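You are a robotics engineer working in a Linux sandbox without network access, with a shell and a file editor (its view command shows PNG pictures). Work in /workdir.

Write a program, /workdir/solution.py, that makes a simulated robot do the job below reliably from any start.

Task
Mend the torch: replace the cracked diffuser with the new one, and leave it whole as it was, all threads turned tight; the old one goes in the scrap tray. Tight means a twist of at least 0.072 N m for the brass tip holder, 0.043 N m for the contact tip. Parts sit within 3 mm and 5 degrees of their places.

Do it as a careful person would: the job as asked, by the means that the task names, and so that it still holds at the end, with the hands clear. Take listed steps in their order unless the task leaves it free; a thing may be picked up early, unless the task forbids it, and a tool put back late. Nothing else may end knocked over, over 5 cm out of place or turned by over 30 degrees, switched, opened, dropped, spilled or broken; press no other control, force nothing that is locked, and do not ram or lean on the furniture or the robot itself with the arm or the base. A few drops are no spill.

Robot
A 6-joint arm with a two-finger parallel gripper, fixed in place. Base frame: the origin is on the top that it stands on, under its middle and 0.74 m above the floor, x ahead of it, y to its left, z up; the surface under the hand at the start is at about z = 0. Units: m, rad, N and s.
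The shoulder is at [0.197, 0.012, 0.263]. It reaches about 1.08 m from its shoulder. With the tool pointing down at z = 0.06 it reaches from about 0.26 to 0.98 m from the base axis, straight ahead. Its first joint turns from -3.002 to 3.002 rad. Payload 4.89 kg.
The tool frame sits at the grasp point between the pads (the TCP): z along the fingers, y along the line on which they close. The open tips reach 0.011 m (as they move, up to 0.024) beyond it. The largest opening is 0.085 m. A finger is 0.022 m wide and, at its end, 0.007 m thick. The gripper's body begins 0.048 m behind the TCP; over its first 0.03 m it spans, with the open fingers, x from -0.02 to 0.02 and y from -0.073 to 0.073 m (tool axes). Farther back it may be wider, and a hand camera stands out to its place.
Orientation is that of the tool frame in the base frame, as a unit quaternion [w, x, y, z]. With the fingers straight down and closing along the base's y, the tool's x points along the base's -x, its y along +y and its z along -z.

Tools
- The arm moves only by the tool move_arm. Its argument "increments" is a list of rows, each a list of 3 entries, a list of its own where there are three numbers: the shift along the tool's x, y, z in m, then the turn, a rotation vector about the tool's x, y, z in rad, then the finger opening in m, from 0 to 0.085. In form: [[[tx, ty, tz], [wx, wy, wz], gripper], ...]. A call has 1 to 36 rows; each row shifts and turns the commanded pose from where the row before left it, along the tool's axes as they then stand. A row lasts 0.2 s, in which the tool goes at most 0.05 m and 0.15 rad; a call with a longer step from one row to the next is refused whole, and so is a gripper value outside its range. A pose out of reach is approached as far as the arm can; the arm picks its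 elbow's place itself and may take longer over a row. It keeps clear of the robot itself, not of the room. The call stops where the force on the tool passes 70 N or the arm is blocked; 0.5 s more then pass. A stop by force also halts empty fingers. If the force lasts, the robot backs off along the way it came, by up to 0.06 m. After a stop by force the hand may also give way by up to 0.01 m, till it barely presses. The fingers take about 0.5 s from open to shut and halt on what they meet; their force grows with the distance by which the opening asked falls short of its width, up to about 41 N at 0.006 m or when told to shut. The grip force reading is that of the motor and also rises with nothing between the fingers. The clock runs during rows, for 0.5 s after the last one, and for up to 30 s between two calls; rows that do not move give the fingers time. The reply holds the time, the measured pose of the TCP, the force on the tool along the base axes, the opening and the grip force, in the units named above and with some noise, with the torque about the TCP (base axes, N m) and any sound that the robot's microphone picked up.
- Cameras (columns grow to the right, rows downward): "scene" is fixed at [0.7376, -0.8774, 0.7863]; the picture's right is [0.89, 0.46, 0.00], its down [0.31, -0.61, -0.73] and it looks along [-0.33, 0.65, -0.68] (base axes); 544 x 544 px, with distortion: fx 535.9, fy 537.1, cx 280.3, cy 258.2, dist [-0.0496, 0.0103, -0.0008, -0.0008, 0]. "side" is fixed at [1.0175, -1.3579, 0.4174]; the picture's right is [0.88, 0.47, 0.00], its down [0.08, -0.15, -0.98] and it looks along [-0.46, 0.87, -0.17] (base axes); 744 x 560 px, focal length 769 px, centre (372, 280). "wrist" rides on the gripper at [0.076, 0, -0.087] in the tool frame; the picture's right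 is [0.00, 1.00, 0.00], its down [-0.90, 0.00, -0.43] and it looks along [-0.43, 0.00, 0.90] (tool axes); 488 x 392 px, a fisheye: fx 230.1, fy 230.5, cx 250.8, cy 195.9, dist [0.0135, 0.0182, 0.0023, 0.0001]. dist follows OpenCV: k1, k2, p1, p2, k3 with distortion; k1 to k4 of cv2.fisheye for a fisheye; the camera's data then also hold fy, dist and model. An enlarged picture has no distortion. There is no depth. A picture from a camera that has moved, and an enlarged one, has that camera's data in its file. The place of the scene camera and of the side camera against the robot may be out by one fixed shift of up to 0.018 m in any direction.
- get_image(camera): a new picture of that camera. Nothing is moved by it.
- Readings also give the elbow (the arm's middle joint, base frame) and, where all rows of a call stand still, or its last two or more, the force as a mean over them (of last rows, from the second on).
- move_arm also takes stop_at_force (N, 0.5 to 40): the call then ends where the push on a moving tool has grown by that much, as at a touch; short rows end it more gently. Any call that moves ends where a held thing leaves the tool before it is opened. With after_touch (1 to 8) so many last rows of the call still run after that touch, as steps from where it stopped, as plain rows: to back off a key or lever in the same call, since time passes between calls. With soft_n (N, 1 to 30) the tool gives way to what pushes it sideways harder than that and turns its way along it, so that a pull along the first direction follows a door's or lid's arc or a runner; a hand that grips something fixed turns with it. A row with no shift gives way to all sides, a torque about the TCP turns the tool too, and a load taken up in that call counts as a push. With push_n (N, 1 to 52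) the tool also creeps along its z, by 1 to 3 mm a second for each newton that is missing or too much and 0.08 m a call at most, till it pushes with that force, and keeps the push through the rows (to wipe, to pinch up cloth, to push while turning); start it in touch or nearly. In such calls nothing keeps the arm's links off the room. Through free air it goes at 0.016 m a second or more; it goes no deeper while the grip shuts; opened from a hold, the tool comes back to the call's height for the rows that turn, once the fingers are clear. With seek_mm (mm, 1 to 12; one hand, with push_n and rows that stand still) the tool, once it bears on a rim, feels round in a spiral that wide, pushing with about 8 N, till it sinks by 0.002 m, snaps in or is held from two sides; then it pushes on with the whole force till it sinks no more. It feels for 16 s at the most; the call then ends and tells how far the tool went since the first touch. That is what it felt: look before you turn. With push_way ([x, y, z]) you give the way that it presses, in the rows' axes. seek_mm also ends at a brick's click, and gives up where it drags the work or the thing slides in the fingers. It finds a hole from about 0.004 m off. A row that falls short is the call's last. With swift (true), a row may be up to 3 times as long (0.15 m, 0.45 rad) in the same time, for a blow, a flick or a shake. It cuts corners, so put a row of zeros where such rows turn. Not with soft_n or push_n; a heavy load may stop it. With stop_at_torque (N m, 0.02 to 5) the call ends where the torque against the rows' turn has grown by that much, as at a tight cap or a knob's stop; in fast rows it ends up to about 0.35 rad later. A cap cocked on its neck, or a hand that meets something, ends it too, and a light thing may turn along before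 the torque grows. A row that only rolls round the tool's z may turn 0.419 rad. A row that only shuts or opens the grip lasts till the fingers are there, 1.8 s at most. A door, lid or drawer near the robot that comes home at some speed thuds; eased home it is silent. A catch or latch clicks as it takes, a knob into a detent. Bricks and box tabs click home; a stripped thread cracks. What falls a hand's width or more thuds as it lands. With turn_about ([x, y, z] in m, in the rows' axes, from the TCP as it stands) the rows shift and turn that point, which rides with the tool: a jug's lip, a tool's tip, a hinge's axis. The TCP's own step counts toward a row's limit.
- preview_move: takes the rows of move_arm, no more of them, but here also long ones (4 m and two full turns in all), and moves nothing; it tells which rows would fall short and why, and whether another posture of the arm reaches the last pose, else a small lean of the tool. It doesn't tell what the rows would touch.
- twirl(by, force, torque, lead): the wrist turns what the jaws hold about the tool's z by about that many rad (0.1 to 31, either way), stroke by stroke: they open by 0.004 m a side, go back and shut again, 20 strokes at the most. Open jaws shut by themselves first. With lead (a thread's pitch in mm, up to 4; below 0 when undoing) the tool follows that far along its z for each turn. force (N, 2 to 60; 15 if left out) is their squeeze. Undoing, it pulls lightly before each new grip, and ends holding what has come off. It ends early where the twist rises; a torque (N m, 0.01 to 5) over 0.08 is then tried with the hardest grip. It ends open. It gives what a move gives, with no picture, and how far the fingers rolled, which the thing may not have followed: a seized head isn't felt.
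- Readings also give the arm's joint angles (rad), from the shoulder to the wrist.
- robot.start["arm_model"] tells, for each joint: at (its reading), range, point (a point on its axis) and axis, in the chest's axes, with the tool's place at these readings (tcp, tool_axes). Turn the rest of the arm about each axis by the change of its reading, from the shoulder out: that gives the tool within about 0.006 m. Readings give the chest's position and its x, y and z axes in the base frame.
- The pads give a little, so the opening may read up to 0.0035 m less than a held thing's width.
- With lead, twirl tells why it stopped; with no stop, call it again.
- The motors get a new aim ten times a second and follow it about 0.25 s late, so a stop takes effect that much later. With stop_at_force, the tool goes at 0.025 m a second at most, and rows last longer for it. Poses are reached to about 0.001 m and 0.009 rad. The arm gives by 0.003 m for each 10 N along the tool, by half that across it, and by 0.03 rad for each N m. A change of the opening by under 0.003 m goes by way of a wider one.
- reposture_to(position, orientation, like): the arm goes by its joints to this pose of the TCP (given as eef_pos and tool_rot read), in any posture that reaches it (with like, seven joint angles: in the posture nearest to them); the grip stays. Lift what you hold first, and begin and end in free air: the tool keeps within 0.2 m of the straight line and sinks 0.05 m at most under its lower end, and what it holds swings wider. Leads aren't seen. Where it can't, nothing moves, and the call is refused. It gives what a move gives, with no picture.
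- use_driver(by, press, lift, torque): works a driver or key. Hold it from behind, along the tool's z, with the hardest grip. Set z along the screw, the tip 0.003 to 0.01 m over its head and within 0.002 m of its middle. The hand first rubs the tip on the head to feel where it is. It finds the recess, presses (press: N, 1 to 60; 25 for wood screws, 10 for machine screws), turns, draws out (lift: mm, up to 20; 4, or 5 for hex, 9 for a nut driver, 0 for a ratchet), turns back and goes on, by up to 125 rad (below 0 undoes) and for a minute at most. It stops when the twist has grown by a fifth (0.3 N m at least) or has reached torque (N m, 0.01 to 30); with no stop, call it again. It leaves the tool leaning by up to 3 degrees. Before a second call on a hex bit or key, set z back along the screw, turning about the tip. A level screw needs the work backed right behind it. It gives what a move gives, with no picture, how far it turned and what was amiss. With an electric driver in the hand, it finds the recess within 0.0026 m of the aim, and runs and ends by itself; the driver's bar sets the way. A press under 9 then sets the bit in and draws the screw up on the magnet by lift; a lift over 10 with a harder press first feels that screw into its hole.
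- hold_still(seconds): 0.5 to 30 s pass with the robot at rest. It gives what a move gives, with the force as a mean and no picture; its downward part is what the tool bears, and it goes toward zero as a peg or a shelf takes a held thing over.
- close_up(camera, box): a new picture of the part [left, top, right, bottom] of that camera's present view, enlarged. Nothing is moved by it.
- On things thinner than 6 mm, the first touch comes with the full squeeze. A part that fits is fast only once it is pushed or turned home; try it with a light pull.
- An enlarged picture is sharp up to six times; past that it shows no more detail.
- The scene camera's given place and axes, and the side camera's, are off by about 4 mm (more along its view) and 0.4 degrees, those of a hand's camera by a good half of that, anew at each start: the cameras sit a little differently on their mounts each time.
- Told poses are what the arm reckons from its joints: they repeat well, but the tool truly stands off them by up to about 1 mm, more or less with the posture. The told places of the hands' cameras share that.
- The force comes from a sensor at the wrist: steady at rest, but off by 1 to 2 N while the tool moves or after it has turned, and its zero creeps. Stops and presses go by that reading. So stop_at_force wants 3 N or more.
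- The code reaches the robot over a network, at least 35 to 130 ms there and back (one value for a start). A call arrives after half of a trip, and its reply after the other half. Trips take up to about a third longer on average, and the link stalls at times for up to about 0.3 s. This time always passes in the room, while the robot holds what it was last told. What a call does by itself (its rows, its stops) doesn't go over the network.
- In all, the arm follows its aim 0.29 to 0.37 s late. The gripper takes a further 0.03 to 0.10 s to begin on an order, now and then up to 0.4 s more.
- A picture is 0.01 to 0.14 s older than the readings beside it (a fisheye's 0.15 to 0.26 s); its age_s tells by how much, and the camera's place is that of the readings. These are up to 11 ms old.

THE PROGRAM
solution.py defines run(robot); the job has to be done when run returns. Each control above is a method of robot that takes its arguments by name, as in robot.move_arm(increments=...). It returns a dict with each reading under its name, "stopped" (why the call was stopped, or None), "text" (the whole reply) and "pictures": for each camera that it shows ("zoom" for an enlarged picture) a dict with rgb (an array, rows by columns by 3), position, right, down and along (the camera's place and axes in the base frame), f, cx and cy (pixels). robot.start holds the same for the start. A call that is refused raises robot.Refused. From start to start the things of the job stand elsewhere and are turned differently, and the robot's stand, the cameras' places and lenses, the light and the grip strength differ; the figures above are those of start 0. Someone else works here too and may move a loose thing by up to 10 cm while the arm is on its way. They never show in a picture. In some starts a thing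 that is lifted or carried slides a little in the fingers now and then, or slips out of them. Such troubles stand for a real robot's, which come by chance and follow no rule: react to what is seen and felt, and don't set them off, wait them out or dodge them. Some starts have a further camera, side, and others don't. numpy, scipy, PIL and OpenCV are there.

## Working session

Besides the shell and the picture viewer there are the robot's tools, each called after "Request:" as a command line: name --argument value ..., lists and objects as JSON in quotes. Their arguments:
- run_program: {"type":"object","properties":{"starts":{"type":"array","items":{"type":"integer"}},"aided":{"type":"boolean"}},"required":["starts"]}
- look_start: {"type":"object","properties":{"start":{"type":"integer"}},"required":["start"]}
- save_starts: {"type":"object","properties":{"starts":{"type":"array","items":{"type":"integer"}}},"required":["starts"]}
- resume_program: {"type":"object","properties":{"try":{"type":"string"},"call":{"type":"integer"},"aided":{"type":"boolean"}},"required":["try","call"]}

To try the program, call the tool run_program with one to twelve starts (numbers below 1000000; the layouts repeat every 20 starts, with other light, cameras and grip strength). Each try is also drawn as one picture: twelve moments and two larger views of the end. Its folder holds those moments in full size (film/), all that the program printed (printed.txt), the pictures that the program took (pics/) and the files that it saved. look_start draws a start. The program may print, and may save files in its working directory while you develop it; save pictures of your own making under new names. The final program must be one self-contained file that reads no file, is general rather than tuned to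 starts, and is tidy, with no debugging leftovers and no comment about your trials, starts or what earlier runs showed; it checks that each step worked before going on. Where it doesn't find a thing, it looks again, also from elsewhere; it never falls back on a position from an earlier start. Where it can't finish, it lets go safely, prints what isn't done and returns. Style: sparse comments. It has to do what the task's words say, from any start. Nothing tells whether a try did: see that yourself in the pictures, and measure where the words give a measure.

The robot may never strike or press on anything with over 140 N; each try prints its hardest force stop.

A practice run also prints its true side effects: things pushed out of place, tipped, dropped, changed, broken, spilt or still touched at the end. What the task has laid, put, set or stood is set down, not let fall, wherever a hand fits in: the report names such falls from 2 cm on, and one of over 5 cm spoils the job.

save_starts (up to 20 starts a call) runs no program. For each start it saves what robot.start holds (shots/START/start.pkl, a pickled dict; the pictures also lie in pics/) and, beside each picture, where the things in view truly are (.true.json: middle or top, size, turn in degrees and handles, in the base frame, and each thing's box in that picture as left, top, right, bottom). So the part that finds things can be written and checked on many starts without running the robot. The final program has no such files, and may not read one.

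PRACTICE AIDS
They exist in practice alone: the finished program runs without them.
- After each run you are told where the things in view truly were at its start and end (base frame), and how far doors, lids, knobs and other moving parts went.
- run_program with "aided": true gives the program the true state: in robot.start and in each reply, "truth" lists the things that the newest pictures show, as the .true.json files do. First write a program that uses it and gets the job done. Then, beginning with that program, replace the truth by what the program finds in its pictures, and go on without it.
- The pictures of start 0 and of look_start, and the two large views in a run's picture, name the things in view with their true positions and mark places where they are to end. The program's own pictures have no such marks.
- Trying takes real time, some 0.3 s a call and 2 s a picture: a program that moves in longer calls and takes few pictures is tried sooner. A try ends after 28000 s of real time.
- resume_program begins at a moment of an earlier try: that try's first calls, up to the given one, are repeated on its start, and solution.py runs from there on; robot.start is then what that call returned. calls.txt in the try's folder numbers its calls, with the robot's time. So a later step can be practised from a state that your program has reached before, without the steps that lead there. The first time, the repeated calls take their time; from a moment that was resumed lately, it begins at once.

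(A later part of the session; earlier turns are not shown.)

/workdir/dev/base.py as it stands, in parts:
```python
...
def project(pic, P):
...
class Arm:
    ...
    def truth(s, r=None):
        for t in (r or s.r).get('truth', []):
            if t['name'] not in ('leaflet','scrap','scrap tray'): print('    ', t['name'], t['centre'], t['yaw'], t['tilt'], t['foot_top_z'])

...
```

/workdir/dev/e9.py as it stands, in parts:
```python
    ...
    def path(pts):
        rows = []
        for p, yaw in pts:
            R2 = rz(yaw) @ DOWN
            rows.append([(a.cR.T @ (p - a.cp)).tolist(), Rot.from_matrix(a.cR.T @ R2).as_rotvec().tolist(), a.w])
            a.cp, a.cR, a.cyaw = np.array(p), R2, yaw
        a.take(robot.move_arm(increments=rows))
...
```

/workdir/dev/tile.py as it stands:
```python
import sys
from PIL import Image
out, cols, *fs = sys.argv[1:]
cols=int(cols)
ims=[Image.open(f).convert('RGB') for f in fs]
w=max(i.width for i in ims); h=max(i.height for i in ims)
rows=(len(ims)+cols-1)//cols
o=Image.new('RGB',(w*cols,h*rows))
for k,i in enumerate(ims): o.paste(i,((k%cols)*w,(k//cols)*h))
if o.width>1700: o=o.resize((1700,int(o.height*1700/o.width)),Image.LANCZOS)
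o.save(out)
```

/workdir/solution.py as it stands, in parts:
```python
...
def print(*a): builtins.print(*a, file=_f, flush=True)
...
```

View /tmp/all.png

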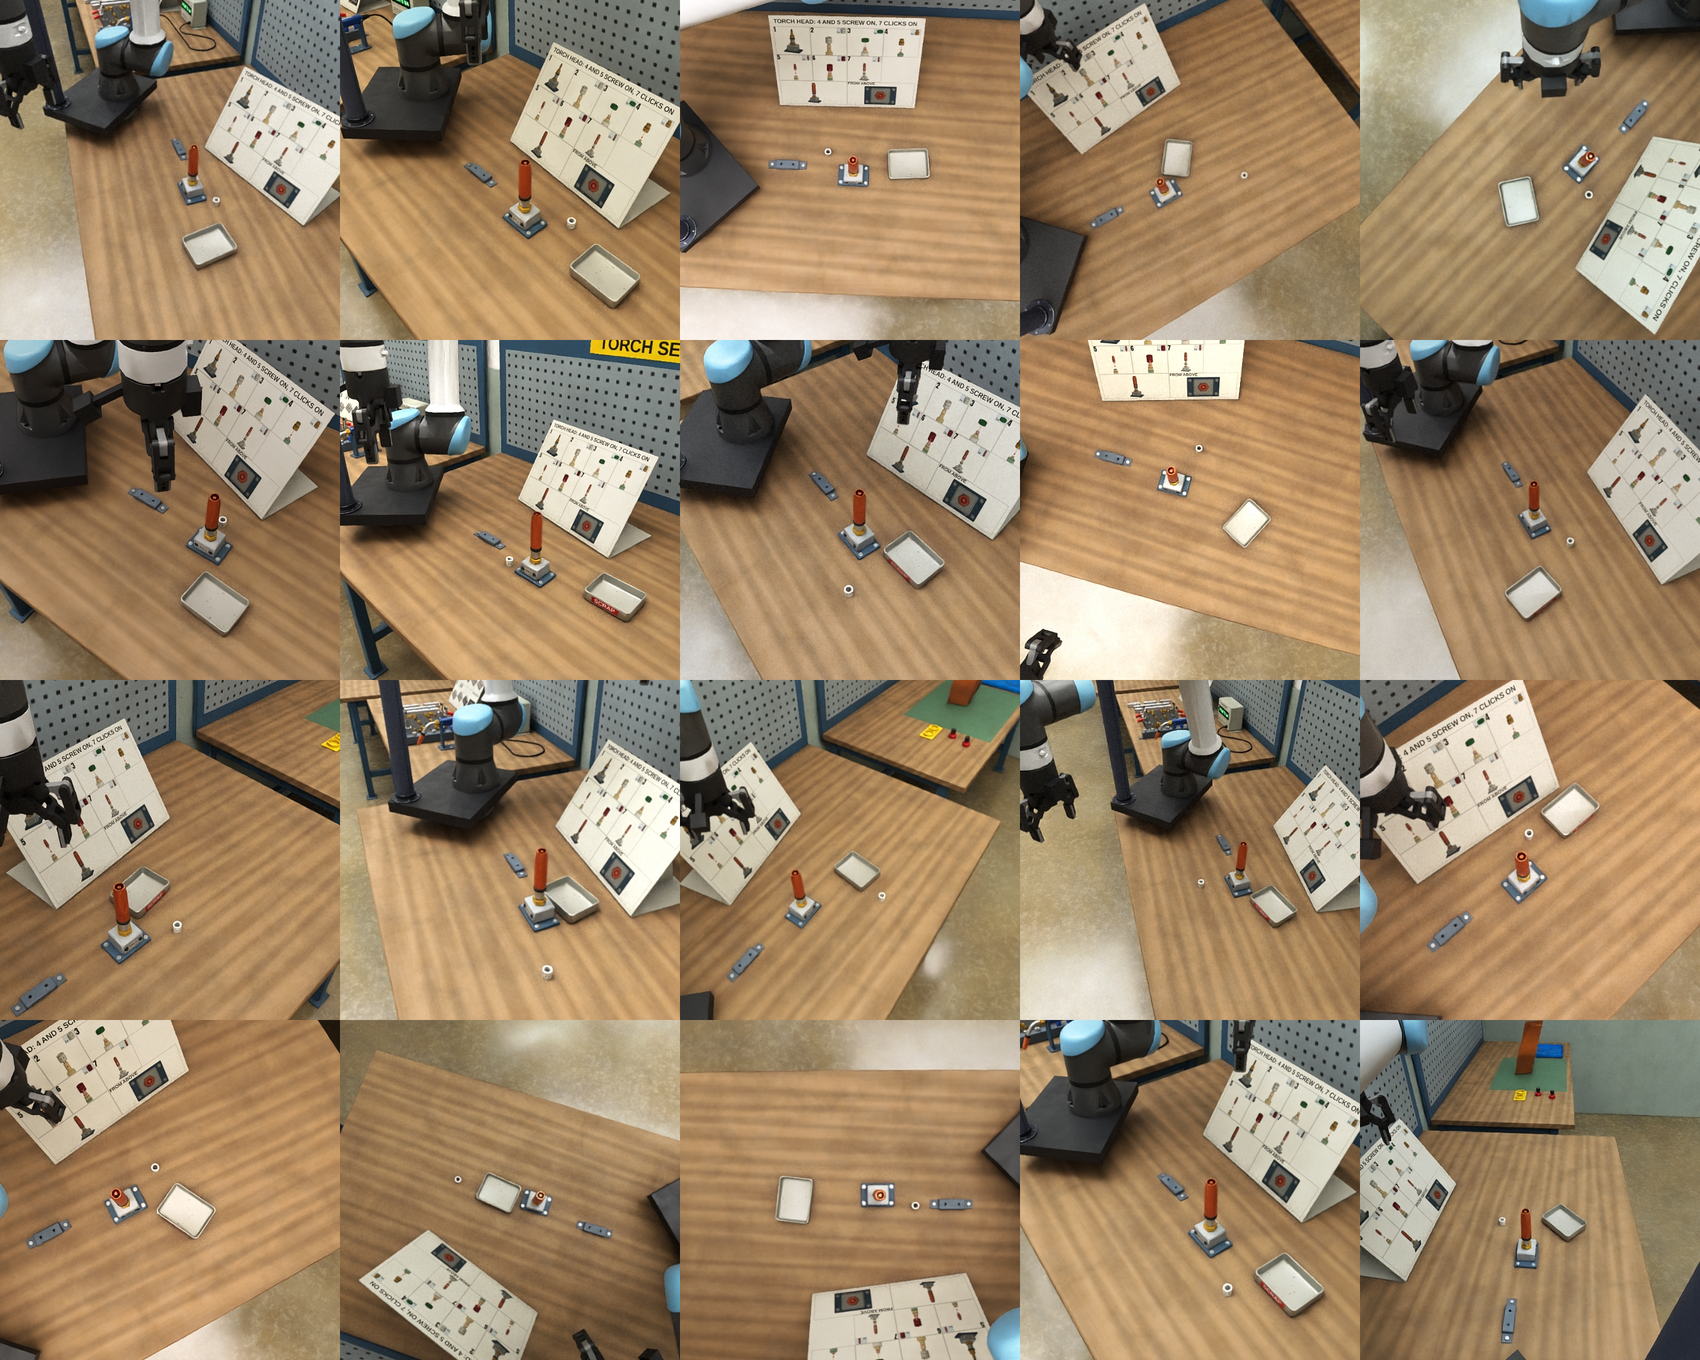

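```bash
cd /workdir; grep -l seek dev/*.py; cat > /tmp/v.py <<'E'
import pickle,sys
from PIL import Image
L=pickle.load(open('runs/017_start3/log.pkl','rb'))
for i,e in enumerate(L):
    print(i,e['tag'],e['pic']['rgb'].shape,e['p'].round(3),round(e['pic']['f']))
    Image.fromarray(e['pic']['rgb']).save('/tmp/l_%02d.png'%i)
print({k:(v if k!='rgb' else 0) for k,v in L[0]['pic'].items()})
E
python3 /tmp/v.py; python3 dev/tile.py /tmp/t.png 6 /tmp/l_*.png; rm /tmp/l_*.png
```

```text
0 survey (392, 488, 3) [ 0.342 -0.392  0.38 ] 230
1 cal (488, 488, 3) [ 0.342 -0.391  0.26 ] 1820
2 cal (488, 488, 3) [ 0.342 -0.392  0.212] 1507
3 cal (488, 488, 3) [ 0.342 -0.392  0.212] 1517
4 cal (488, 488, 3) [ 0.343 -0.392  0.26 ] 1820
5 survey (392, 488, 3) [ 0.342 -0.391  0.38 ] 230
6 lift:copper nozzle (488, 488, 3) [ 0.343 -0.391  0.276] 658
7 low:copper nozzle (488, 488, 3) [ 0.3   -0.519  0.214] 658
8 hover:copper nozzle (488, 488, 3) [ 0.3   -0.519  0.138] 946
9 lift:spatter guard (488, 488, 3) [ 0.343 -0.392  0.227] 658
10 low:spatter guard (488, 488, 3) [ 0.215 -0.434  0.057] 658
11 hover:spatter guard (488, 488, 3) [ 0.215 -0.434  0.07 ] 1232
12 lift:brass tip holder (488, 488, 3) [ 0.343 -0.392  0.199] 658
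13 low:brass tip holder (488, 488, 3) [ 0.144 -0.334  0.051] 658
14 hover:brass tip holder (488, 488, 3) [ 0.145 -0.335  0.092] 1122
15 lift:insulator ring (488, 488, 3) [ 0.343 -0.392  0.199] 658
16 low:insulator ring (488, 488, 3) [ 0.186 -0.548  0.049] 658
17 hover:insulator ring (488, 488, 3) [ 0.187 -0.547  0.053] 1364
18 lift:cracked diffuser (488, 488, 3) [ 0.342 -0.392  0.201] 658
19 low:cracked diffuser (488, 488, 3) [ 0.462 -0.396  0.056] 658
20 hover:cracked diffuser (488, 488, 3) [ 0.462 -0.396  0.064] 1276
21 parked (392, 488, 3) [ 0.343 -0.393  0.38 ] 230
22 hover:insulator ring (488, 488, 3) [ 0.187 -0.546  0.052] 1362
23 got:insulator ring (488, 488, 3) [ 0.186 -0.547  0.024] 658
24 back:insulator ring (488, 488, 3) [ 0.343 -0.392  0.28 ] 658
25 hover:brass tip holder (488, 488, 3) [ 0.144 -0.335  0.093] 1124
26 got:brass tip holder (488, 488, 3) [ 0.144 -0.335  0.029] 658
27 back:brass tip holder (488, 488, 3) [ 0.343 -0.392  0.28 ] 658
28 hover:spatter guard (488, 488, 3) [ 0.214 -0.434  0.07 ] 1230
29 got:spatter guard (488, 488, 3) [ 0.214 -0.434  0.031] 658
30 back:spatter guard (488, 488, 3) [ 0.342 -0.392  0.279] 658
31 hover:copper nozzle (488, 488, 3) [ 0.3   -0.519  0.136] 937
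32 high:diffuser (488, 488, 3) [ 0.464 -0.622  0.218] 1788
{'position': array([ 0.2723, -0.4198,  0.4663]), 'right': array([-0.3771,  0.9262,  0.0029]), 'down': array([0.836 , 0.339 , 0.4315]), 'along': array([ 0.3987,  0.1651, -0.9021]), 'f': 230.1, 'cx': 250.8, 'cy': 195.9, 'fy': 230.5, 'dist': array([0.0135, 0.0182, 0.0023, 0.0001]), 'model': 'fisheye', 'age_s': 0.18, 'rgb': 0}
```

View /tmp/t.png

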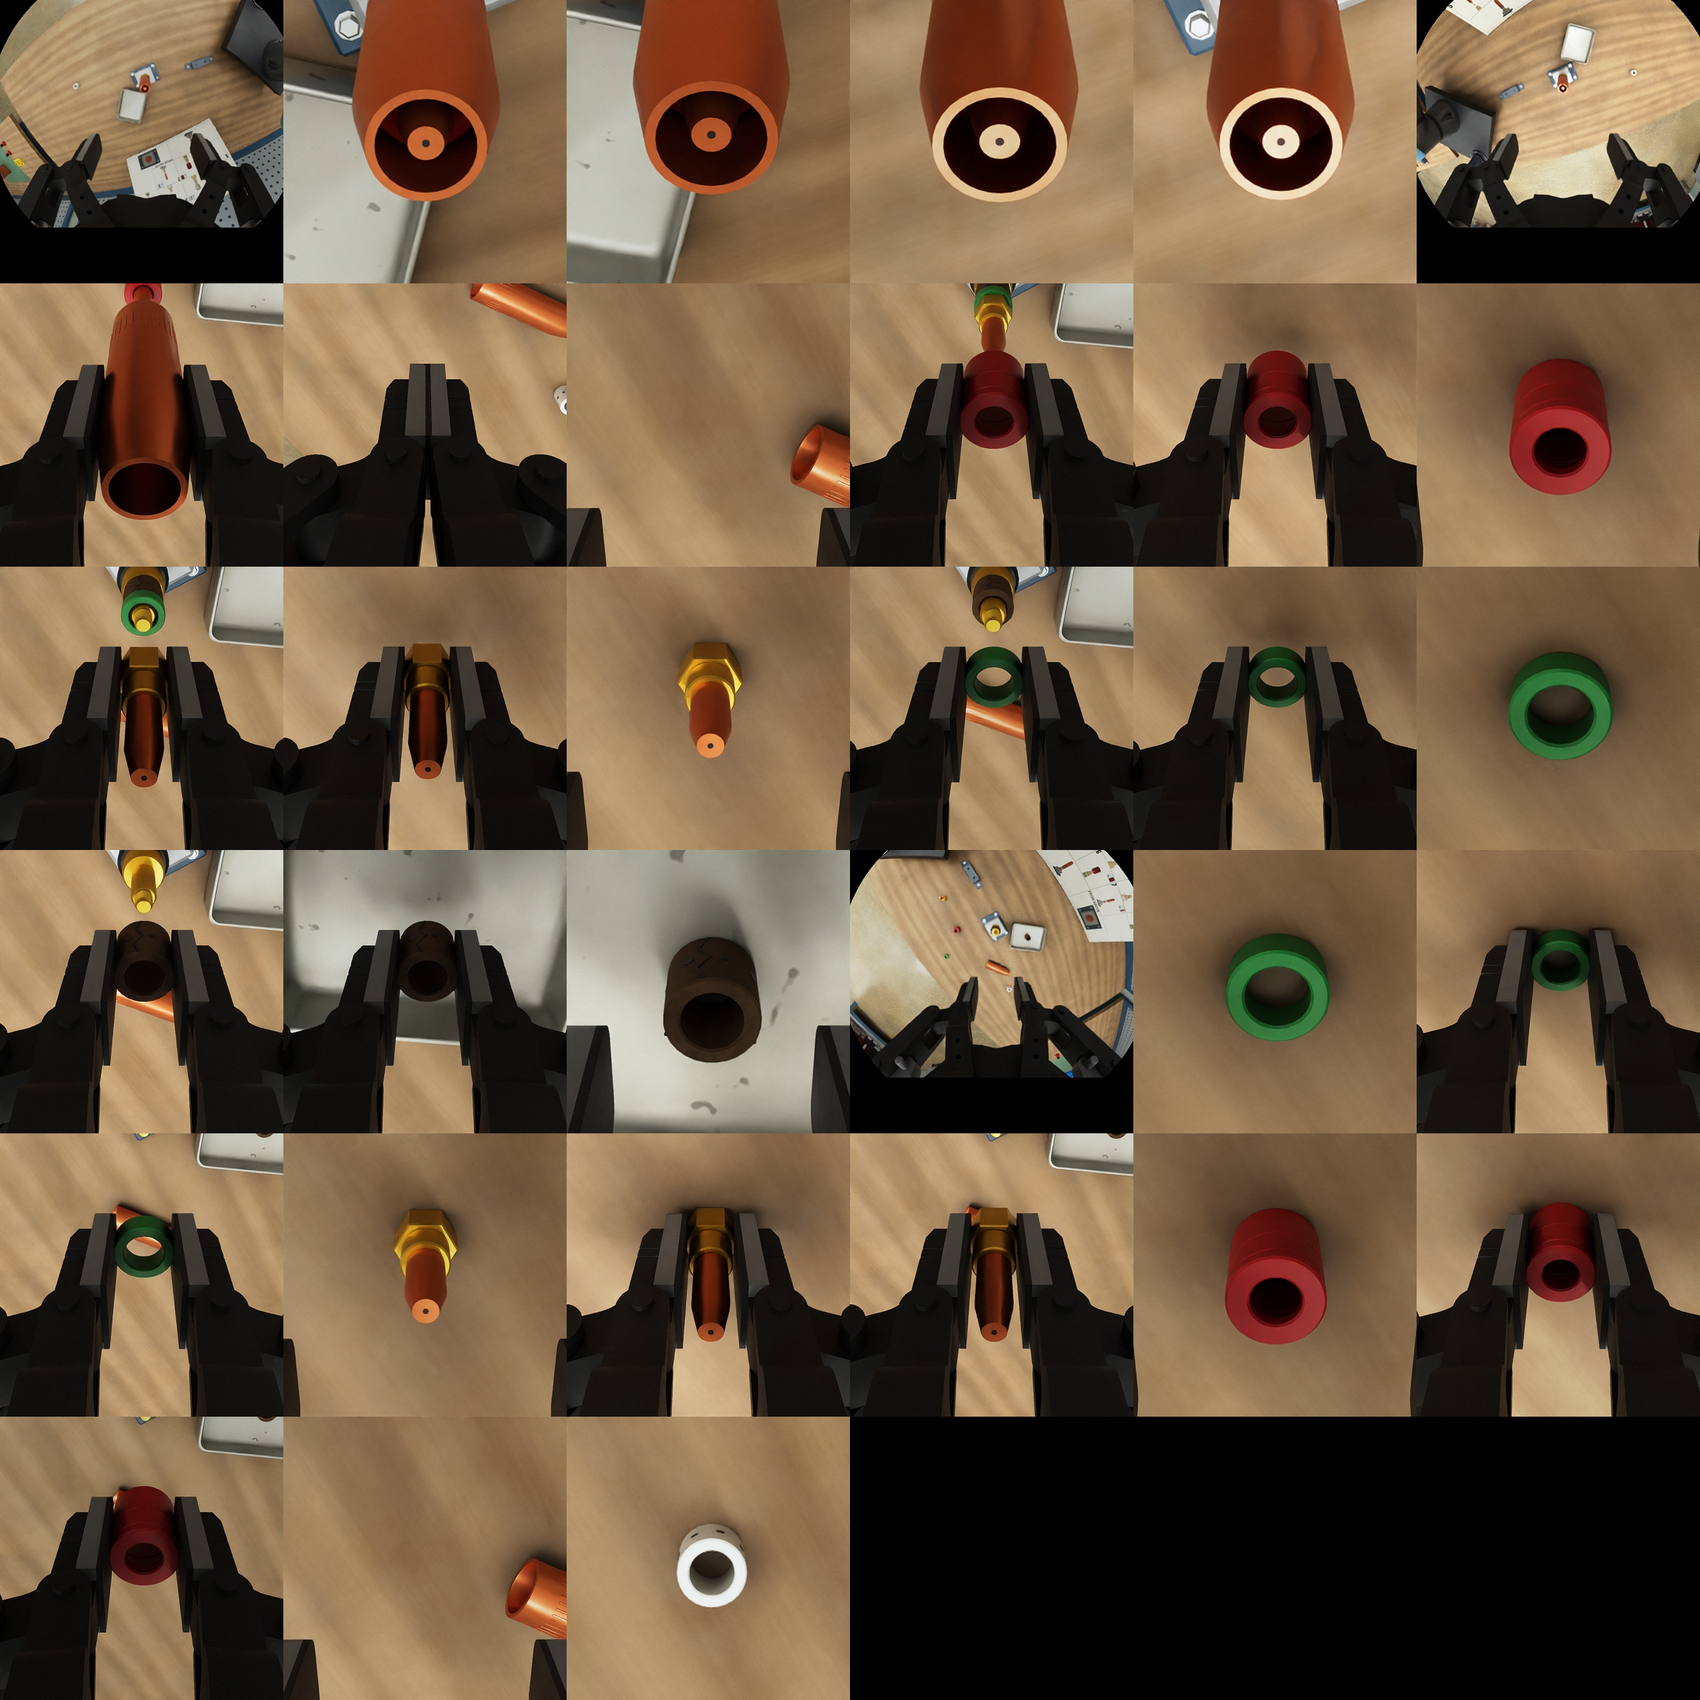

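```bash
cd /workdir; cat > /tmp/c.py <<'E'
import pickle,sys,glob,numpy as np,cv2
sys.path.insert(0,'dev')
from base import project
import matplotlib
E
python3 -c "import matplotlib" ; cat > /tmp/c.py <<'E'
import pickle,sys,glob,numpy as np,cv2
sys.path.insert(0,'dev')
from base import project
def feat(rgb):
    l=np.log(cv2.GaussianBlur(rgb.astype(np.float32),(0,0),1.0)+6)
    return np.dstack([l[...,0]-l[...,1],l[...,2]-l[...,1],l.max(2)])
th=np.linspace(0,2*np.pi,24)
def sil(pic,c,r,z0,z1):
    P=np.array([[c[0]+r*np.cos(t),c[1]+r*np.sin(t),z] for t in th for z in (z0,z1)])
    m=np.zeros(pic['rgb'].shape[:2],np.uint8); cv2.fillConvexPoly(m,cv2.convexHull(project(pic,P).round().astype(np.int32)),1); return m>0
np.set_printoptions(precision=2,suppress=True,linewidth=200)
col={'copper nozzle':(0,120,255),'spatter guard':(0,0,255),'brass tip holder':(0,220,220),'insulator ring':(0,200,0),'cracked diffuser':(60,60,120),'diffuser':(255,255,255)}
plot=np.zeros((900,1100,3),np.uint8)
def put(f,c):
    u=((f[:,0]+2.2)*250).astype(int).clip(0,1099); v=((1.4-f[:,1])*250).astype(int).clip(0,899); plot[v,u]=c
for f in sorted(glob.glob('runs/01[67]_*/log.pkl')):
    L=pickle.load(open(f,'rb')); print(f)
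    pic=L[0]['pic']; F=feat(pic['rgb']); c=L[0]['p']
    G=np.stack(np.meshgrid(np.arange(-.2,.2,.01)+c[0],np.arange(-.2,.2,.01)+c[1],[0]),-1).reshape(-1,3)
    uv=project(pic,G).round().astype(int); w0=np.median(F[uv[:,1],uv[:,0]],0); print('  survey wood',w0)
    for e in L:
        if e['tag'].startswith(('hover','high')):
            n=e['tag'].split(':')[1]; t=e['truth'].get(n)
            if not t or t['tilt']>5: continue
            F=feat(e['pic']['rgb']); r=t['size'][0]/2
            m=sil(e['pic'],t['centre'],r*.6,t['foot_top_z'][0]+.003,t['foot_top_z'][1]-.003); o=~sil(e['pic'],t['centre'],r*1.5,-.004,t['foot_top_z'][1]+.03)
            o[300:]=False
            w=np.median(F[o],0)
            if n!='cracked diffuser': put((F[o]-w0)[::40],(120,120,120))
            put((F[m]-w0)[::10],col[n])
            if f.endswith('start2/log.pkl') or 1: print('   %-18s'%n,'wood',w-w0,'part',np.percentile(F[m]-w0,[10,50,90],axis=0).T.ravel())
cv2.line(plot,(550,0),(550,900),(255,0,0));cv2.line(plot,(0,350),(1100,350),(255,0,0))
cv2.imwrite('/tmp/t.png',plot)
E
python3 /tmp/c.py | awk 'NR<=36 || /survey/'
```

```text
runs/016_start1/log.pkl
  survey wood [ 0.21 -0.3   5.32]
   copper nozzle      wood [ 0.04 -0.02 -0.17] part [ 0.28  0.68  0.77 -0.44 -0.33  0.25 -2.82 -0.49 -0.29]
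   spatter guard      wood [ 0.06 -0.03 -0.26] part [ 0.87  1.11  1.44  0.11  0.3   0.35 -2.23 -0.46 -0.01]
   brass tip holder   wood [ 0.04 -0.02 -0.05] part [ 0.22  0.64  0.75 -1.13 -0.62 -0.39 -0.42 -0.27  0.15]
   insulator ring     wood [ 0.06 -0.04 -0.22] part [-1.04 -0.18 -0.01 -0.54 -0.17  0.03 -1.82 -1.31 -0.76]
   cracked diffuser   wood [-0.17  0.21  0.04] part [ 0.02  0.13  0.22 -0.1  -0.02  0.17 -2.78 -1.84 -1.03]
   insulator ring     wood [ 0.06 -0.04 -0.13] part [-1.02 -0.28 -0.01 -0.52 -0.2   0.04 -1.75 -1.2  -0.58]
   brass tip holder   wood [ 0.04 -0.03 -0.17] part [ 0.25  0.65  0.76 -1.15 -0.64 -0.4  -0.54 -0.39  0.01]
   spatter guard      wood [ 0.06 -0.03 -0.21] part [ 0.88  1.14  1.46  0.12  0.3   0.34 -2.14 -0.41  0.04]
   copper nozzle      wood [ 0.03 -0.02 -0.03] part [ 0.32  0.68  0.8  -0.42 -0.32  0.22 -2.65 -0.35 -0.16]
   diffuser           wood [ 0.02 -0.02 -0.05] part [-0.21 -0.09  0.03  0.03  0.12  0.3  -1.46 -0.85  0.24]
runs/017_start11/log.pkl
  survey wood [ 0.21 -0.29  5.29]
   copper nozzle      wood [ 0.05 -0.03 -0.23] part [ 0.28  0.69  0.77 -0.48 -0.37  0.24 -2.86 -0.49 -0.34]
   spatter guard      wood [ 0.06 -0.05 -0.22] part [ 0.94  1.15  1.38  0.08  0.28  0.32 -2.14 -0.51  0.01]
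   brass tip holder   wood [ 0.05 -0.04 -0.21] part [ 0.08  0.35  0.77 -1.22 -0.92 -0.46 -0.6  -0.46  0.03]
   insulator ring     wood [ 0.06 -0.05 -0.29] part [-1.   -0.16 -0.   -0.49 -0.15  0.02 -1.9  -1.05 -0.29]
   cracked diffuser   wood [-0.17  0.19 -0.1 ] part [-0.01  0.13  0.19 -0.09 -0.05  0.15 -2.83 -1.61 -1.14]
   insulator ring     wood [ 0.06 -0.05 -0.33] part [-1.   -0.14 -0.   -0.5  -0.14  0.02 -1.93 -1.08 -0.34]
   brass tip holder   wood [ 0.05 -0.04 -0.21] part [ 0.12  0.36  0.76 -1.24 -0.94 -0.46 -0.6  -0.46 -0.03]
   spatter guard      wood [ 0.07 -0.05 -0.29] part [ 0.95  1.14  1.39  0.07  0.28  0.32 -2.19 -0.58 -0.06]
   copper nozzle      wood [ 0.05 -0.03 -0.24] part [ 0.28  0.69  0.77 -0.48 -0.37  0.22 -2.84 -0.51 -0.36]
   diffuser           wood [ 0.01 -0.04 -0.08] part [-0.21 -0.09  0.05  0.    0.12  0.28 -1.45 -0.95  0.27]
runs/017_start14/log.pkl
  survey wood [ 0.2  -0.29  5.2 ]
   copper nozzle      wood [ 0.05 -0.03 -0.25] part [ 0.2   0.7   0.78 -0.48 -0.37  0.24 -2.86 -0.58 -0.42]
   spatter guard      wood [ 0.07 -0.04 -0.49] part [ 0.79  1.07  1.44  0.06  0.29  0.32 -2.37 -0.76 -0.19]
   brass tip holder   wood [ 0.05 -0.03 -0.25] part [ 0.1   0.36  0.78 -1.27 -0.89 -0.46 -0.63 -0.49 -0.05]
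   insulator ring     wood [ 0.07 -0.06 -0.49] part [-0.99 -0.18  0.01 -0.52 -0.16 -0.01 -2.15 -1.42 -0.45]
   cracked diffuser   wood [-0.17  0.2  -0.21] part [-0.06  0.14  0.2  -0.09 -0.02  0.22 -3.01 -2.08 -1.29]
   insulator ring     wood [ 0.07 -0.06 -0.46] part [-0.99 -0.2   0.01 -0.53 -0.18 -0.01 -2.11 -1.39 -0.43]
   brass tip holder   wood [ 0.05 -0.04 -0.3 ] part [ 0.08  0.36  0.79 -1.27 -0.93 -0.47 -0.68 -0.55 -0.09]
   spatter guard      wood [ 0.07 -0.04 -0.44] part [ 0.82  1.1   1.46  0.07  0.29  0.33 -2.34 -0.71 -0.14]
   copper nozzle      wood [ 0.05 -0.03 -0.33] part [ 0.15  0.7   0.78 -0.49 -0.38  0.25 -2.94 -0.65 -0.51]
   diffuser           wood [ 0.03 -0.02 -0.22] part [-0.21 -0.09  0.03  0.02  0.12  0.3  -1.67 -0.93  0.23]
  survey wood [ 0.25 -0.33  5.4 ]
  survey wood [ 0.24 -0.32  5.29]
  survey wood [ 0.23 -0.29  5.37]
  survey wood [ 0.18 -0.29  5.14]
  survey wood [ 0.22 -0.3   5.27]
  survey wood [ 0.21 -0.31  5.24]Traceback (most recent call last):
  File "<string>", line 1, in <module>
    import matplotlib
ModuleNotFoundError: No module named 'matplotlib'
Traceback (most recent call last):
  File "/tmp/c.py", line 31, in <module>
    if f.endswith('start2/log.pkl') or 1: print('   %-18s'%n,'wood',w-w0,'part',np.percentile(F[m]-w0,[10,50,90],axis=0).T.ravel())
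                                                                                ~~~~~~~~~~~~~^^^^^^^^^^^^^^^^^^^^^^^^^^^
IndexError: index -1 is out of bounds for axis 0 with size 0
```

View /tmp/t.png

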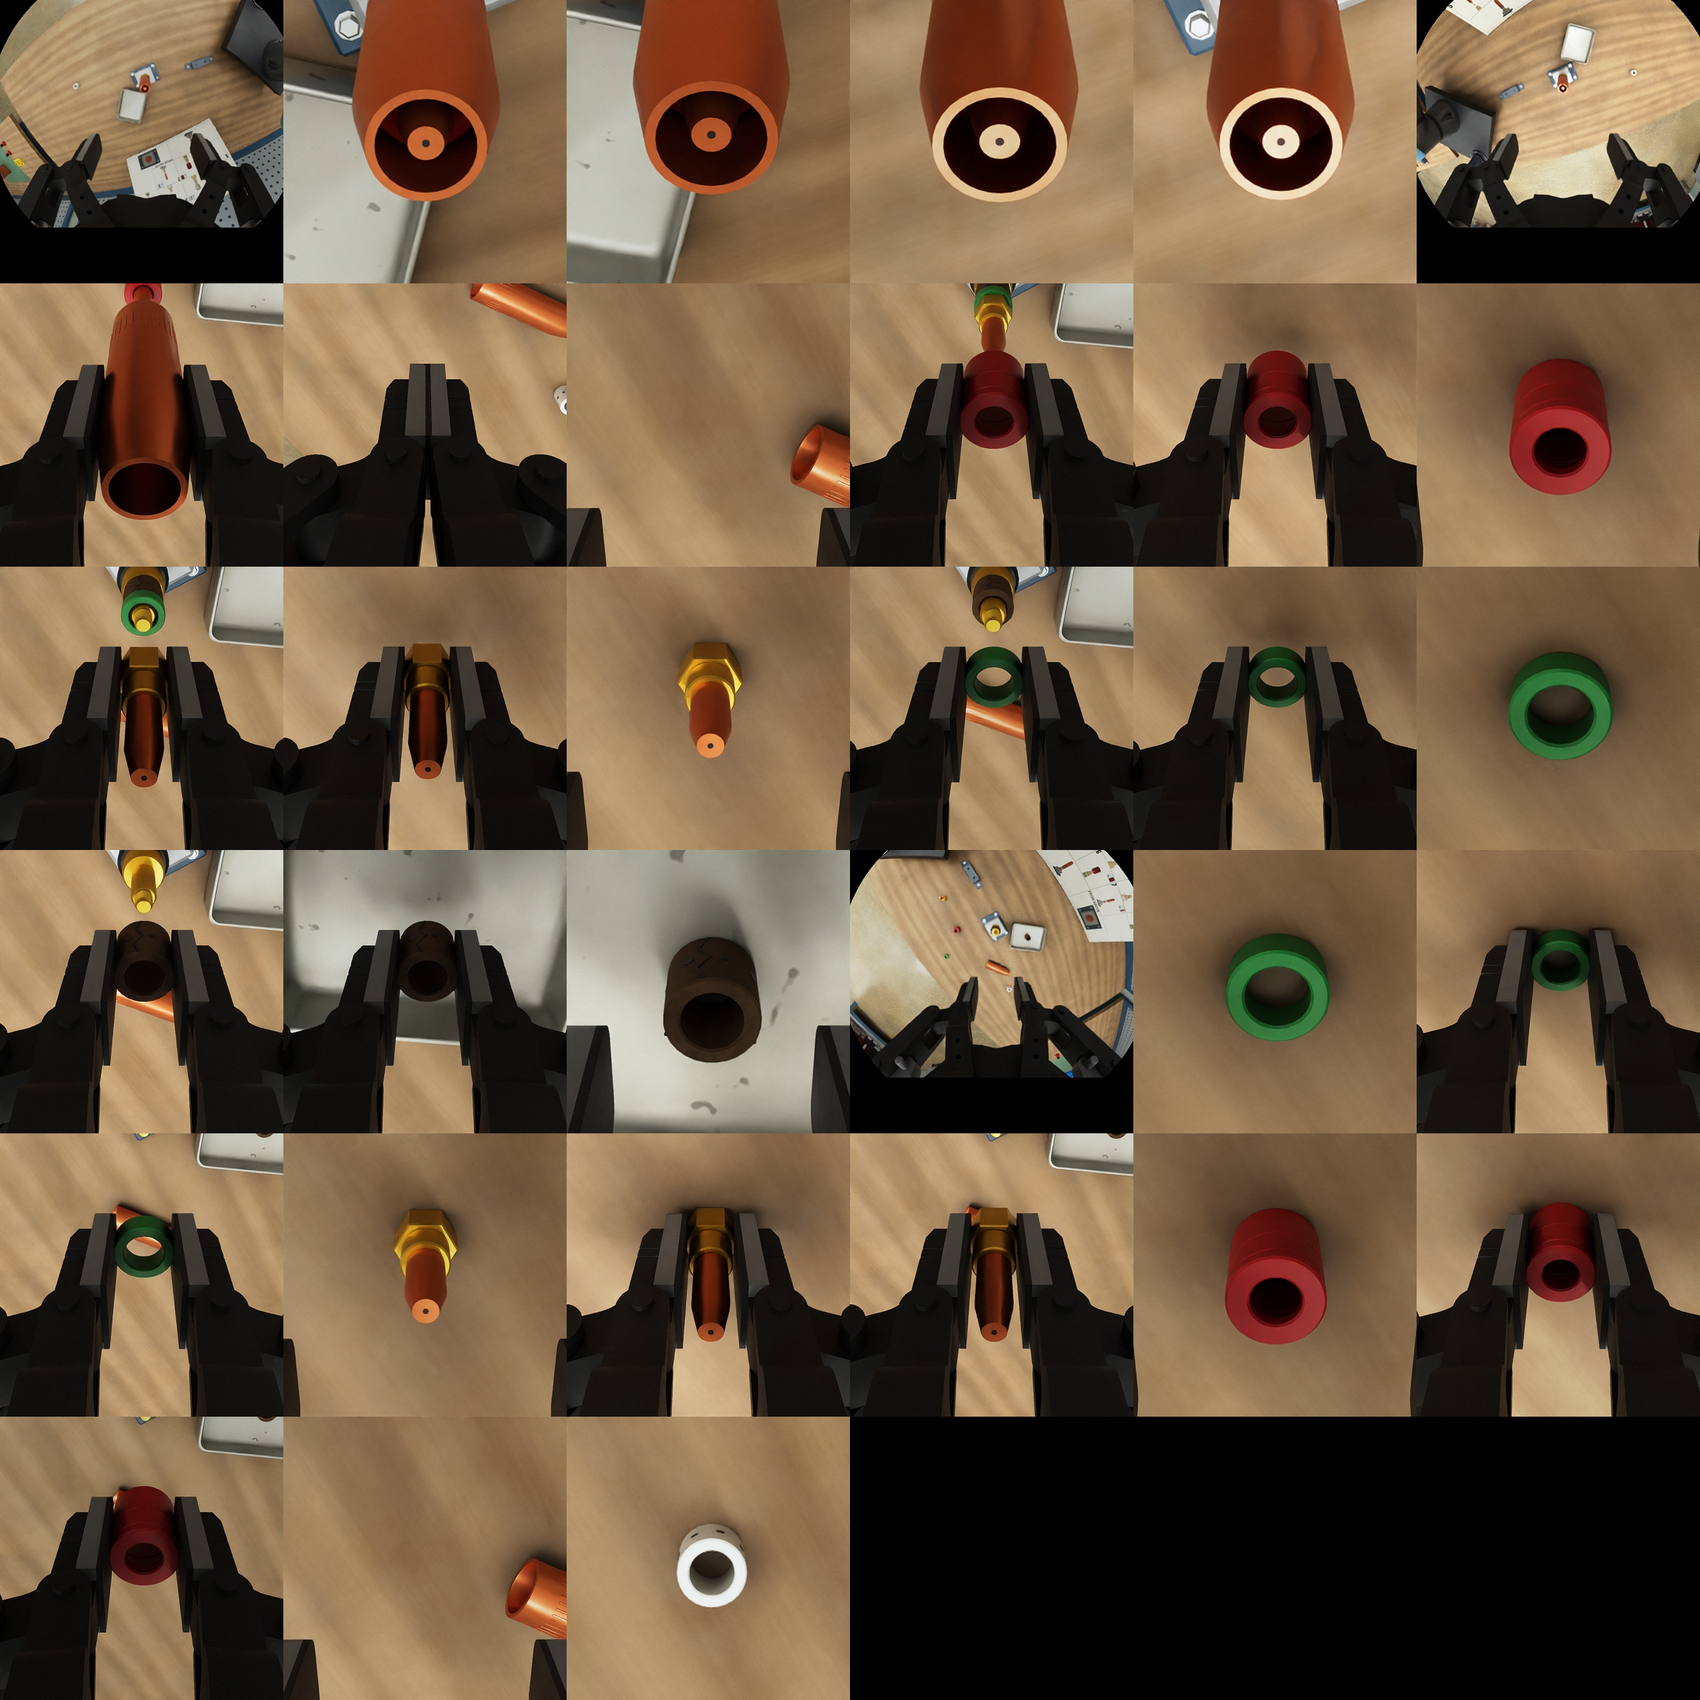

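```bash
cd /workdir; sed -i 's/^            o\[300:\]=False/            o[300:]=False\n            if m.sum()<50: continue/' /tmp/c.py; python3 /tmp/c.py | grep -c survey; cp /tmp/t.png /tmp/plot.png
```

```text
10
```

View /tmp/plot.png

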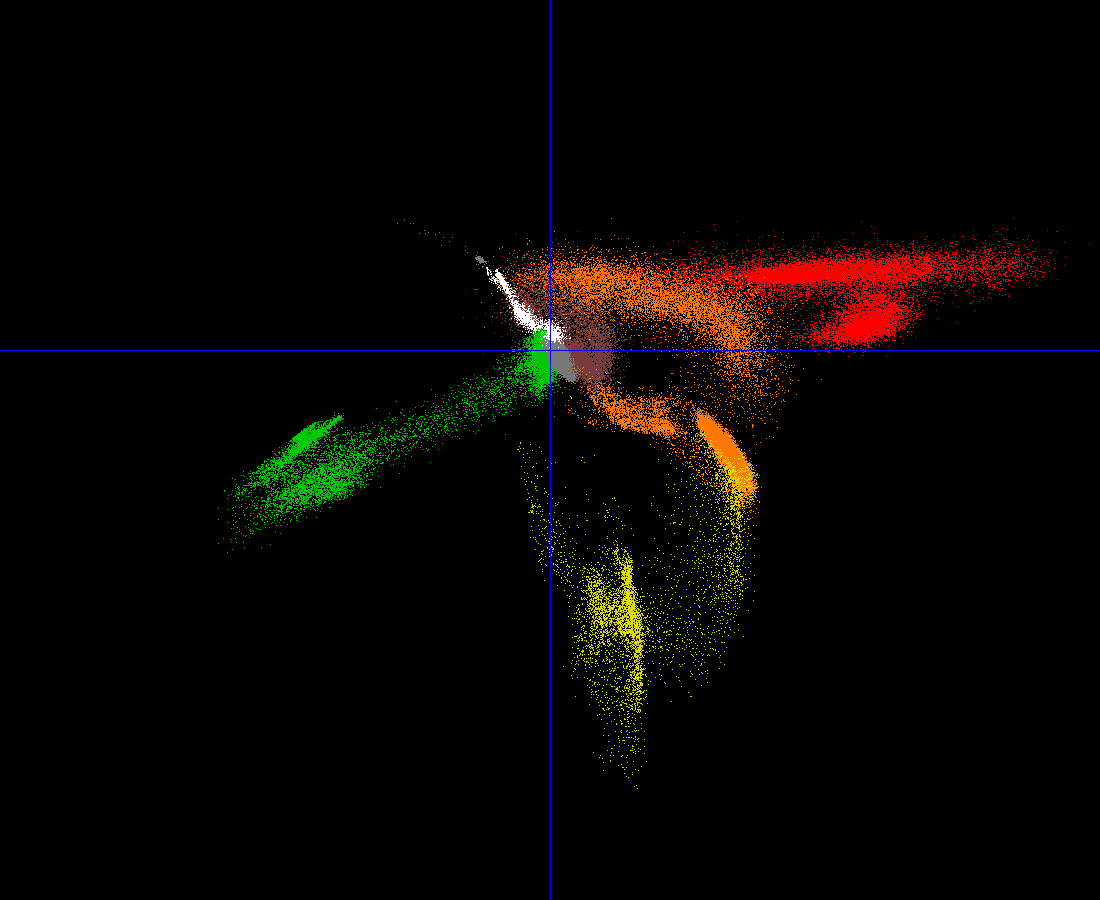

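```bash
cd /workdir; mkdir -p src; cat > src/a_vision.py <<'E'
"""Mends the torch: takes its head apart, swaps the diffuser and builds the head up again."""
from dataclasses import dataclass

import cv2
import numpy as np
from scipy import ndimage, optimize
from scipy.spatial.transform import Rotation

DOWN = np.diag([-1.0, 1.0, -1.0])
UP = np.array([0.0, 0.0, 1.0])
CELL = 0.002


class Trouble(Exception):
    """A step did not work."""


def heading(angle):
    return np.array([np.cos(angle), np.sin(angle)])


def circle(radius, z=0.0, n=16):
    t = np.arange(n) * 2 * np.pi / n
    return np.stack([radius * np.cos(t), radius * np.sin(t), np.full(n, z)], -1)


def at(xy, z):
    return np.array([xy[0], xy[1], z], float)


def apart(p, q):
    return float(np.linalg.norm(np.asarray(p)[:2] - np.asarray(q)[:2]))


class Grid:
    """A square patch of the table, seen from above."""

    def __init__(self, middle, half, cell=CELL):
        steps = np.arange(-half, half + cell / 2, cell)
        self.cell = cell
        self.xy = np.stack(np.meshgrid(middle[0] + steps, middle[1] + steps, indexing='ij'), -1)

    def points(self, z):
        return np.dstack([self.xy, np.full(self.xy.shape[:2], z)])

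    def distance(self, xy):
        return np.linalg.norm(self.xy - np.asarray(xy)[:2], axis=-1)

    def distance_to(self, mask):
        if not mask.any():
            return np.full(mask.shape, 1.0)
        return ndimage.distance_transform_edt(~mask) * self.cell

    def value(self, layer, xy):
        index = np.round((np.asarray(xy)[..., :2] - self.xy[0, 0]) / self.cell).astype(int)
        index = index.clip(0, len(layer) - 1)
        return layer[index[..., 0], index[..., 1]]

    def peak(self, score):
        index = np.unravel_index(np.argmax(score), score.shape)
        return self.xy[index].copy(), float(score[index])


class View:
    """One picture with its camera, and its pixels sorted by colour against the table's wood."""

    def __init__(self, picture, wood=None):
        self.camera = picture
        self.rgb = np.asarray(picture['rgb'])
        self.origin = np.array(picture['position'], float)
        self.axes = np.array([picture['right'], picture['down'], picture['along']], float)
        log = np.log(cv2.GaussianBlur(self.rgb.astype(np.float32), (0, 0), 0.7) + 6)
        a, b, light = log[..., 0] - log[..., 1], log[..., 2] - log[..., 1], log.max(2)
        woody = (a > 0.12) & (a < 0.45) & (b > -0.6) & (b < -0.15) & (light > 4.2)
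        if wood is None:
            wood = (np.median(a[woody]), np.median(b[woody])) if woody.any() else (0.22, -0.3)
        self.wood = wood
        level = np.median(light[woody]) if woody.mean() > 0.1 else np.percentile(light, 70)
        a, b, light = a - wood[0], b - wood[1], light - level
        yellow = (b < -0.45 - 0.5 * np.maximum(a - 0.2, 0)) & (a > -0.15) & (light > -1.8)
        red = (a > 0.55) & (b > -0.08) & (light > -1.6)
        self.colours = {
            'wood': (abs(a - 0.02) < 0.11) & (abs(b + 0.02) < 0.15) & (light > -0.8),
            'copper': (a > 0.22) & (b < -0.12) & (light > -1.8) & ~yellow,
            'yellow': yellow,
            'red': red,
            'green': (a < -0.35) & (b < 0.1) & (light > -2.0),
            'blue': (a < -0.33) & (b > 0.42) & (light > -1.6),
            'white': (a < -0.1) & (a > -0.36) & (b > 0.11) & (light > -0.45),
            'brown': (a > -0.02) & (a < 0.35) & (abs(b) < 0.22) & (light < -0.75) & (light > -2.4),
            'dark': light < -1.3,
        }

    def project(self, points):
        cam = self.camera
        x, y, z = np.moveaxis((np.asarray(points, float) - self.origin) @ self.axes.T, -1, 0)
        k = cam.get('dist')
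        if cam.get('model') == 'fisheye':
            r = np.hypot(x, y) + 1e-12
            t = np.minimum(np.arctan2(r, z), 1.6)
            s = t * (1 + k[0] * t**2 + k[1] * t**4 + k[2] * t**6 + k[3] * t**8) / r
            u, v = x * s, y * s
        else:
            z = np.maximum(z, 1e-3)
            u, v = x / z, y / z
            if k is not None:
                r2 = np.minimum(u * u + v * v, 1.5)
                s = 1 + k[0] * r2 + k[1] * r2**2 + k[4] * r2**3
                u, v = u * s, v * s
        return np.stack([cam['cx'] + cam['f'] * u, cam['cy'] + cam.get('fy', cam['f']) * v], -1)

    def mask(self, *colours):
        return np.any([self.colours[c] for c in colours], 0)

    def sample(self, points, *colours):
        """How far each point shows one of the colours, from 0 to 1."""
        uv = self.project(points).clip(-1e4, 1e4).astype(np.float32)
        return cv2.remap(self.mask(*colours).astype(np.float32), uv[..., 0], uv[..., 1], cv2.INTER_LINEAR)


def find_torch(views, grid):
    """An upright copper column on a blue plate, with bare table round it."""
    foot = grid.points(0)
    total = 0
    for view in views:
        def share(offsets, *colours):
            return np.mean([view.sample(foot + o, *colours) for o in offsets], 0)
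        column = np.vstack([circle(0.008, z, 4) for z in (0.1, 0.125, 0.15, 0.175)])
        total = total + (share(column, 'copper') ** 2
                         * np.minimum(share(circle(0.035, 0.005, 12), 'blue') + 0.05, 0.3) / 0.3
                         * np.minimum(share(circle(0.07, 0, 8), 'wood'), 0.5) / 0.5)
    return grid.peak(ndimage.uniform_filter(total, 3))


def find_tray(views, grid):
    """A pale rectangle with table round it: its middle, its heading and how well it fits."""
    points = grid.points(0.015)
    pale = np.mean([v.sample(points, 'white') - v.sample(points, 'wood') for v in views], 0)
    local = Grid((0, 0), 0.09, grid.cell).xy
    best = (None, 0.0, -1.0)
    for angle in np.arange(0, np.pi, np.pi / 18):
        out = np.maximum(abs(local @ heading(angle)) - 0.06, abs(local @ heading(angle + np.pi / 2)) - 0.045)
        inside, outside = out < -0.004, (out > 0.004) & (out < 0.02)
        score = np.minimum(cv2.filter2D(pale, -1, inside / inside.sum()),
                           cv2.filter2D(pale, -1, -1.0 * outside / outside.sum()) + 0.3)
        xy, fit = grid.peak(score + 0.5 * cv2.filter2D(pale, -1, inside / inside.sum() - outside / outside.sum()))
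        if fit > best[2]:
            best = (xy, angle, fit)
    return best
E
cat > /tmp/t1.py <<'E'
import pickle,glob,json,time
exec(open('src/a_vision.py').read())
for s in range(20):
    st=pickle.load(open(f'shots/{s}/start.pkl','rb'))
    T={}
    for f in glob.glob(f'shots/{s}/pics/*.true.json'):
        for t in json.load(open(f))['things']: T[t['name']]=t
    c=np.array(T['copper nozzle']['centre'][:2]); o=[]
    t0=time.time()
    V={k:View(p) for k,p in st['pictures'].items()}
    g=Grid((0.5,-0.1),0.6,0.005)
    for k in list(V)+['all']:
        xy,sc=find_torch([V[k]] if k!='all' else list(V.values()),g); o.append('%s %3.0f %.2f'%(k,apart(xy,c)*1000,sc))
    g=Grid(c,0.4,0.003); xy,an,fit=find_tray([V['scene']],g)
    print(s,' | '.join(o),'tray %.0f %.2f'%(apart(xy,T['scrap']['top'])*1000,fit),np.round(V['scene'].wood,2),'%.1fs'%(time.time()-t0))
E
python3 /tmp/t1.py
```

```text
0 scene  22 0.70 | wrist  10 0.24 | side  41 0.86 | all  28 1.19 tray 29 1.85 [ 0.22 -0.32] 0.7s
1 scene   4 0.77 | wrist   4 0.25 | side  53 0.75 | all   4 1.41 tray 15 1.94 [ 0.24 -0.4 ] 0.7s
2 scene  13 0.32 | wrist  17 0.19 | side  11 0.88 | all   9 1.10 tray 11 2.00 [ 0.23 -0.33] 0.7s
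3 scene  10 0.30 | wrist   4 0.21 | side  27 0.89 | all   7 1.28 tray 13 1.97 [ 0.24 -0.36] 0.7s
4 scene   5 0.08 | wrist   5 0.43 | side  19 0.66 | all   4 0.84 tray 3 2.00 [ 0.17 -0.32] 0.6s
5 scene   9 0.71 | wrist   9 0.35 | side   4 0.20 | all   9 1.18 tray 12 1.97 [ 0.25 -0.35] 0.7s
6 scene   4 0.84 | wrist   9 0.56 | side  38 0.82 | all   9 1.70 tray 22 1.80 [ 0.24 -0.37] 0.6s
7 scene   8 0.78 | wrist   4 0.08 | side  26 0.89 | all  11 1.60 tray 19 1.88 [ 0.21 -0.31] 0.6s
8 scene  10 0.16 | wrist   5 0.45 | side   5 0.65 | all   5 1.18 tray 6 2.00 [ 0.25 -0.36] 0.6s
9 scene  13 0.72 | wrist   2 0.23 | side  20 0.77 | all   7 1.42 tray 17 1.96 [ 0.23 -0.34] 0.6s
10 scene  15 0.75 | wrist   4 0.38 | side  37 0.85 | all  13 1.31 tray 11 1.56 [ 0.25 -0.37] 0.6s
11 scene   5 0.78 | wrist   5 0.39 | side   9 0.77 | all   5 1.79 tray 14 1.61 [ 0.21 -0.33] 0.7s
12 scene   7 0.75 | wrist   3 0.35 | side   8 0.76 | all   4 1.65 tray 20 1.97 [ 0.23 -0.38] 0.7s
13 scene  22 0.69 | wrist   9 0.01 | side  18 0.80 | all  15 1.28 tray 25 1.80 [ 0.22 -0.36] 0.7s
14 scene   5 0.47 | wrist   2 0.36 | side  26 0.87 | all   4 1.22 tray 6 1.96 [ 0.26 -0.35] 0.7s
15 scene  12 0.15 | wrist   5 0.29 | side  31 0.68 | all   6 0.79 tray 13 2.00 [ 0.26 -0.37] 0.7s
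16 scene  11 0.06 | wrist   3 0.58 | side  17 0.87 | all  10 1.33 tray 14 1.94 [ 0.23 -0.35] 0.7s
17 scene  11 0.08 | wrist   7 0.33 | side  15 0.70 | all  15 0.81 tray 7 1.99 [ 0.24 -0.34] 0.6s
18 scene  17 0.80 | wrist   5 0.21 | side  17 0.85 | all  12 1.51 tray 31 1.83 [ 0.21 -0.34] 0.6s
19 scene  15 0.82 | wrist   4 0.28 | side  29 0.92 | all  13 1.80 tray 15 1.90 [ 0.19 -0.32] 0.7s
```

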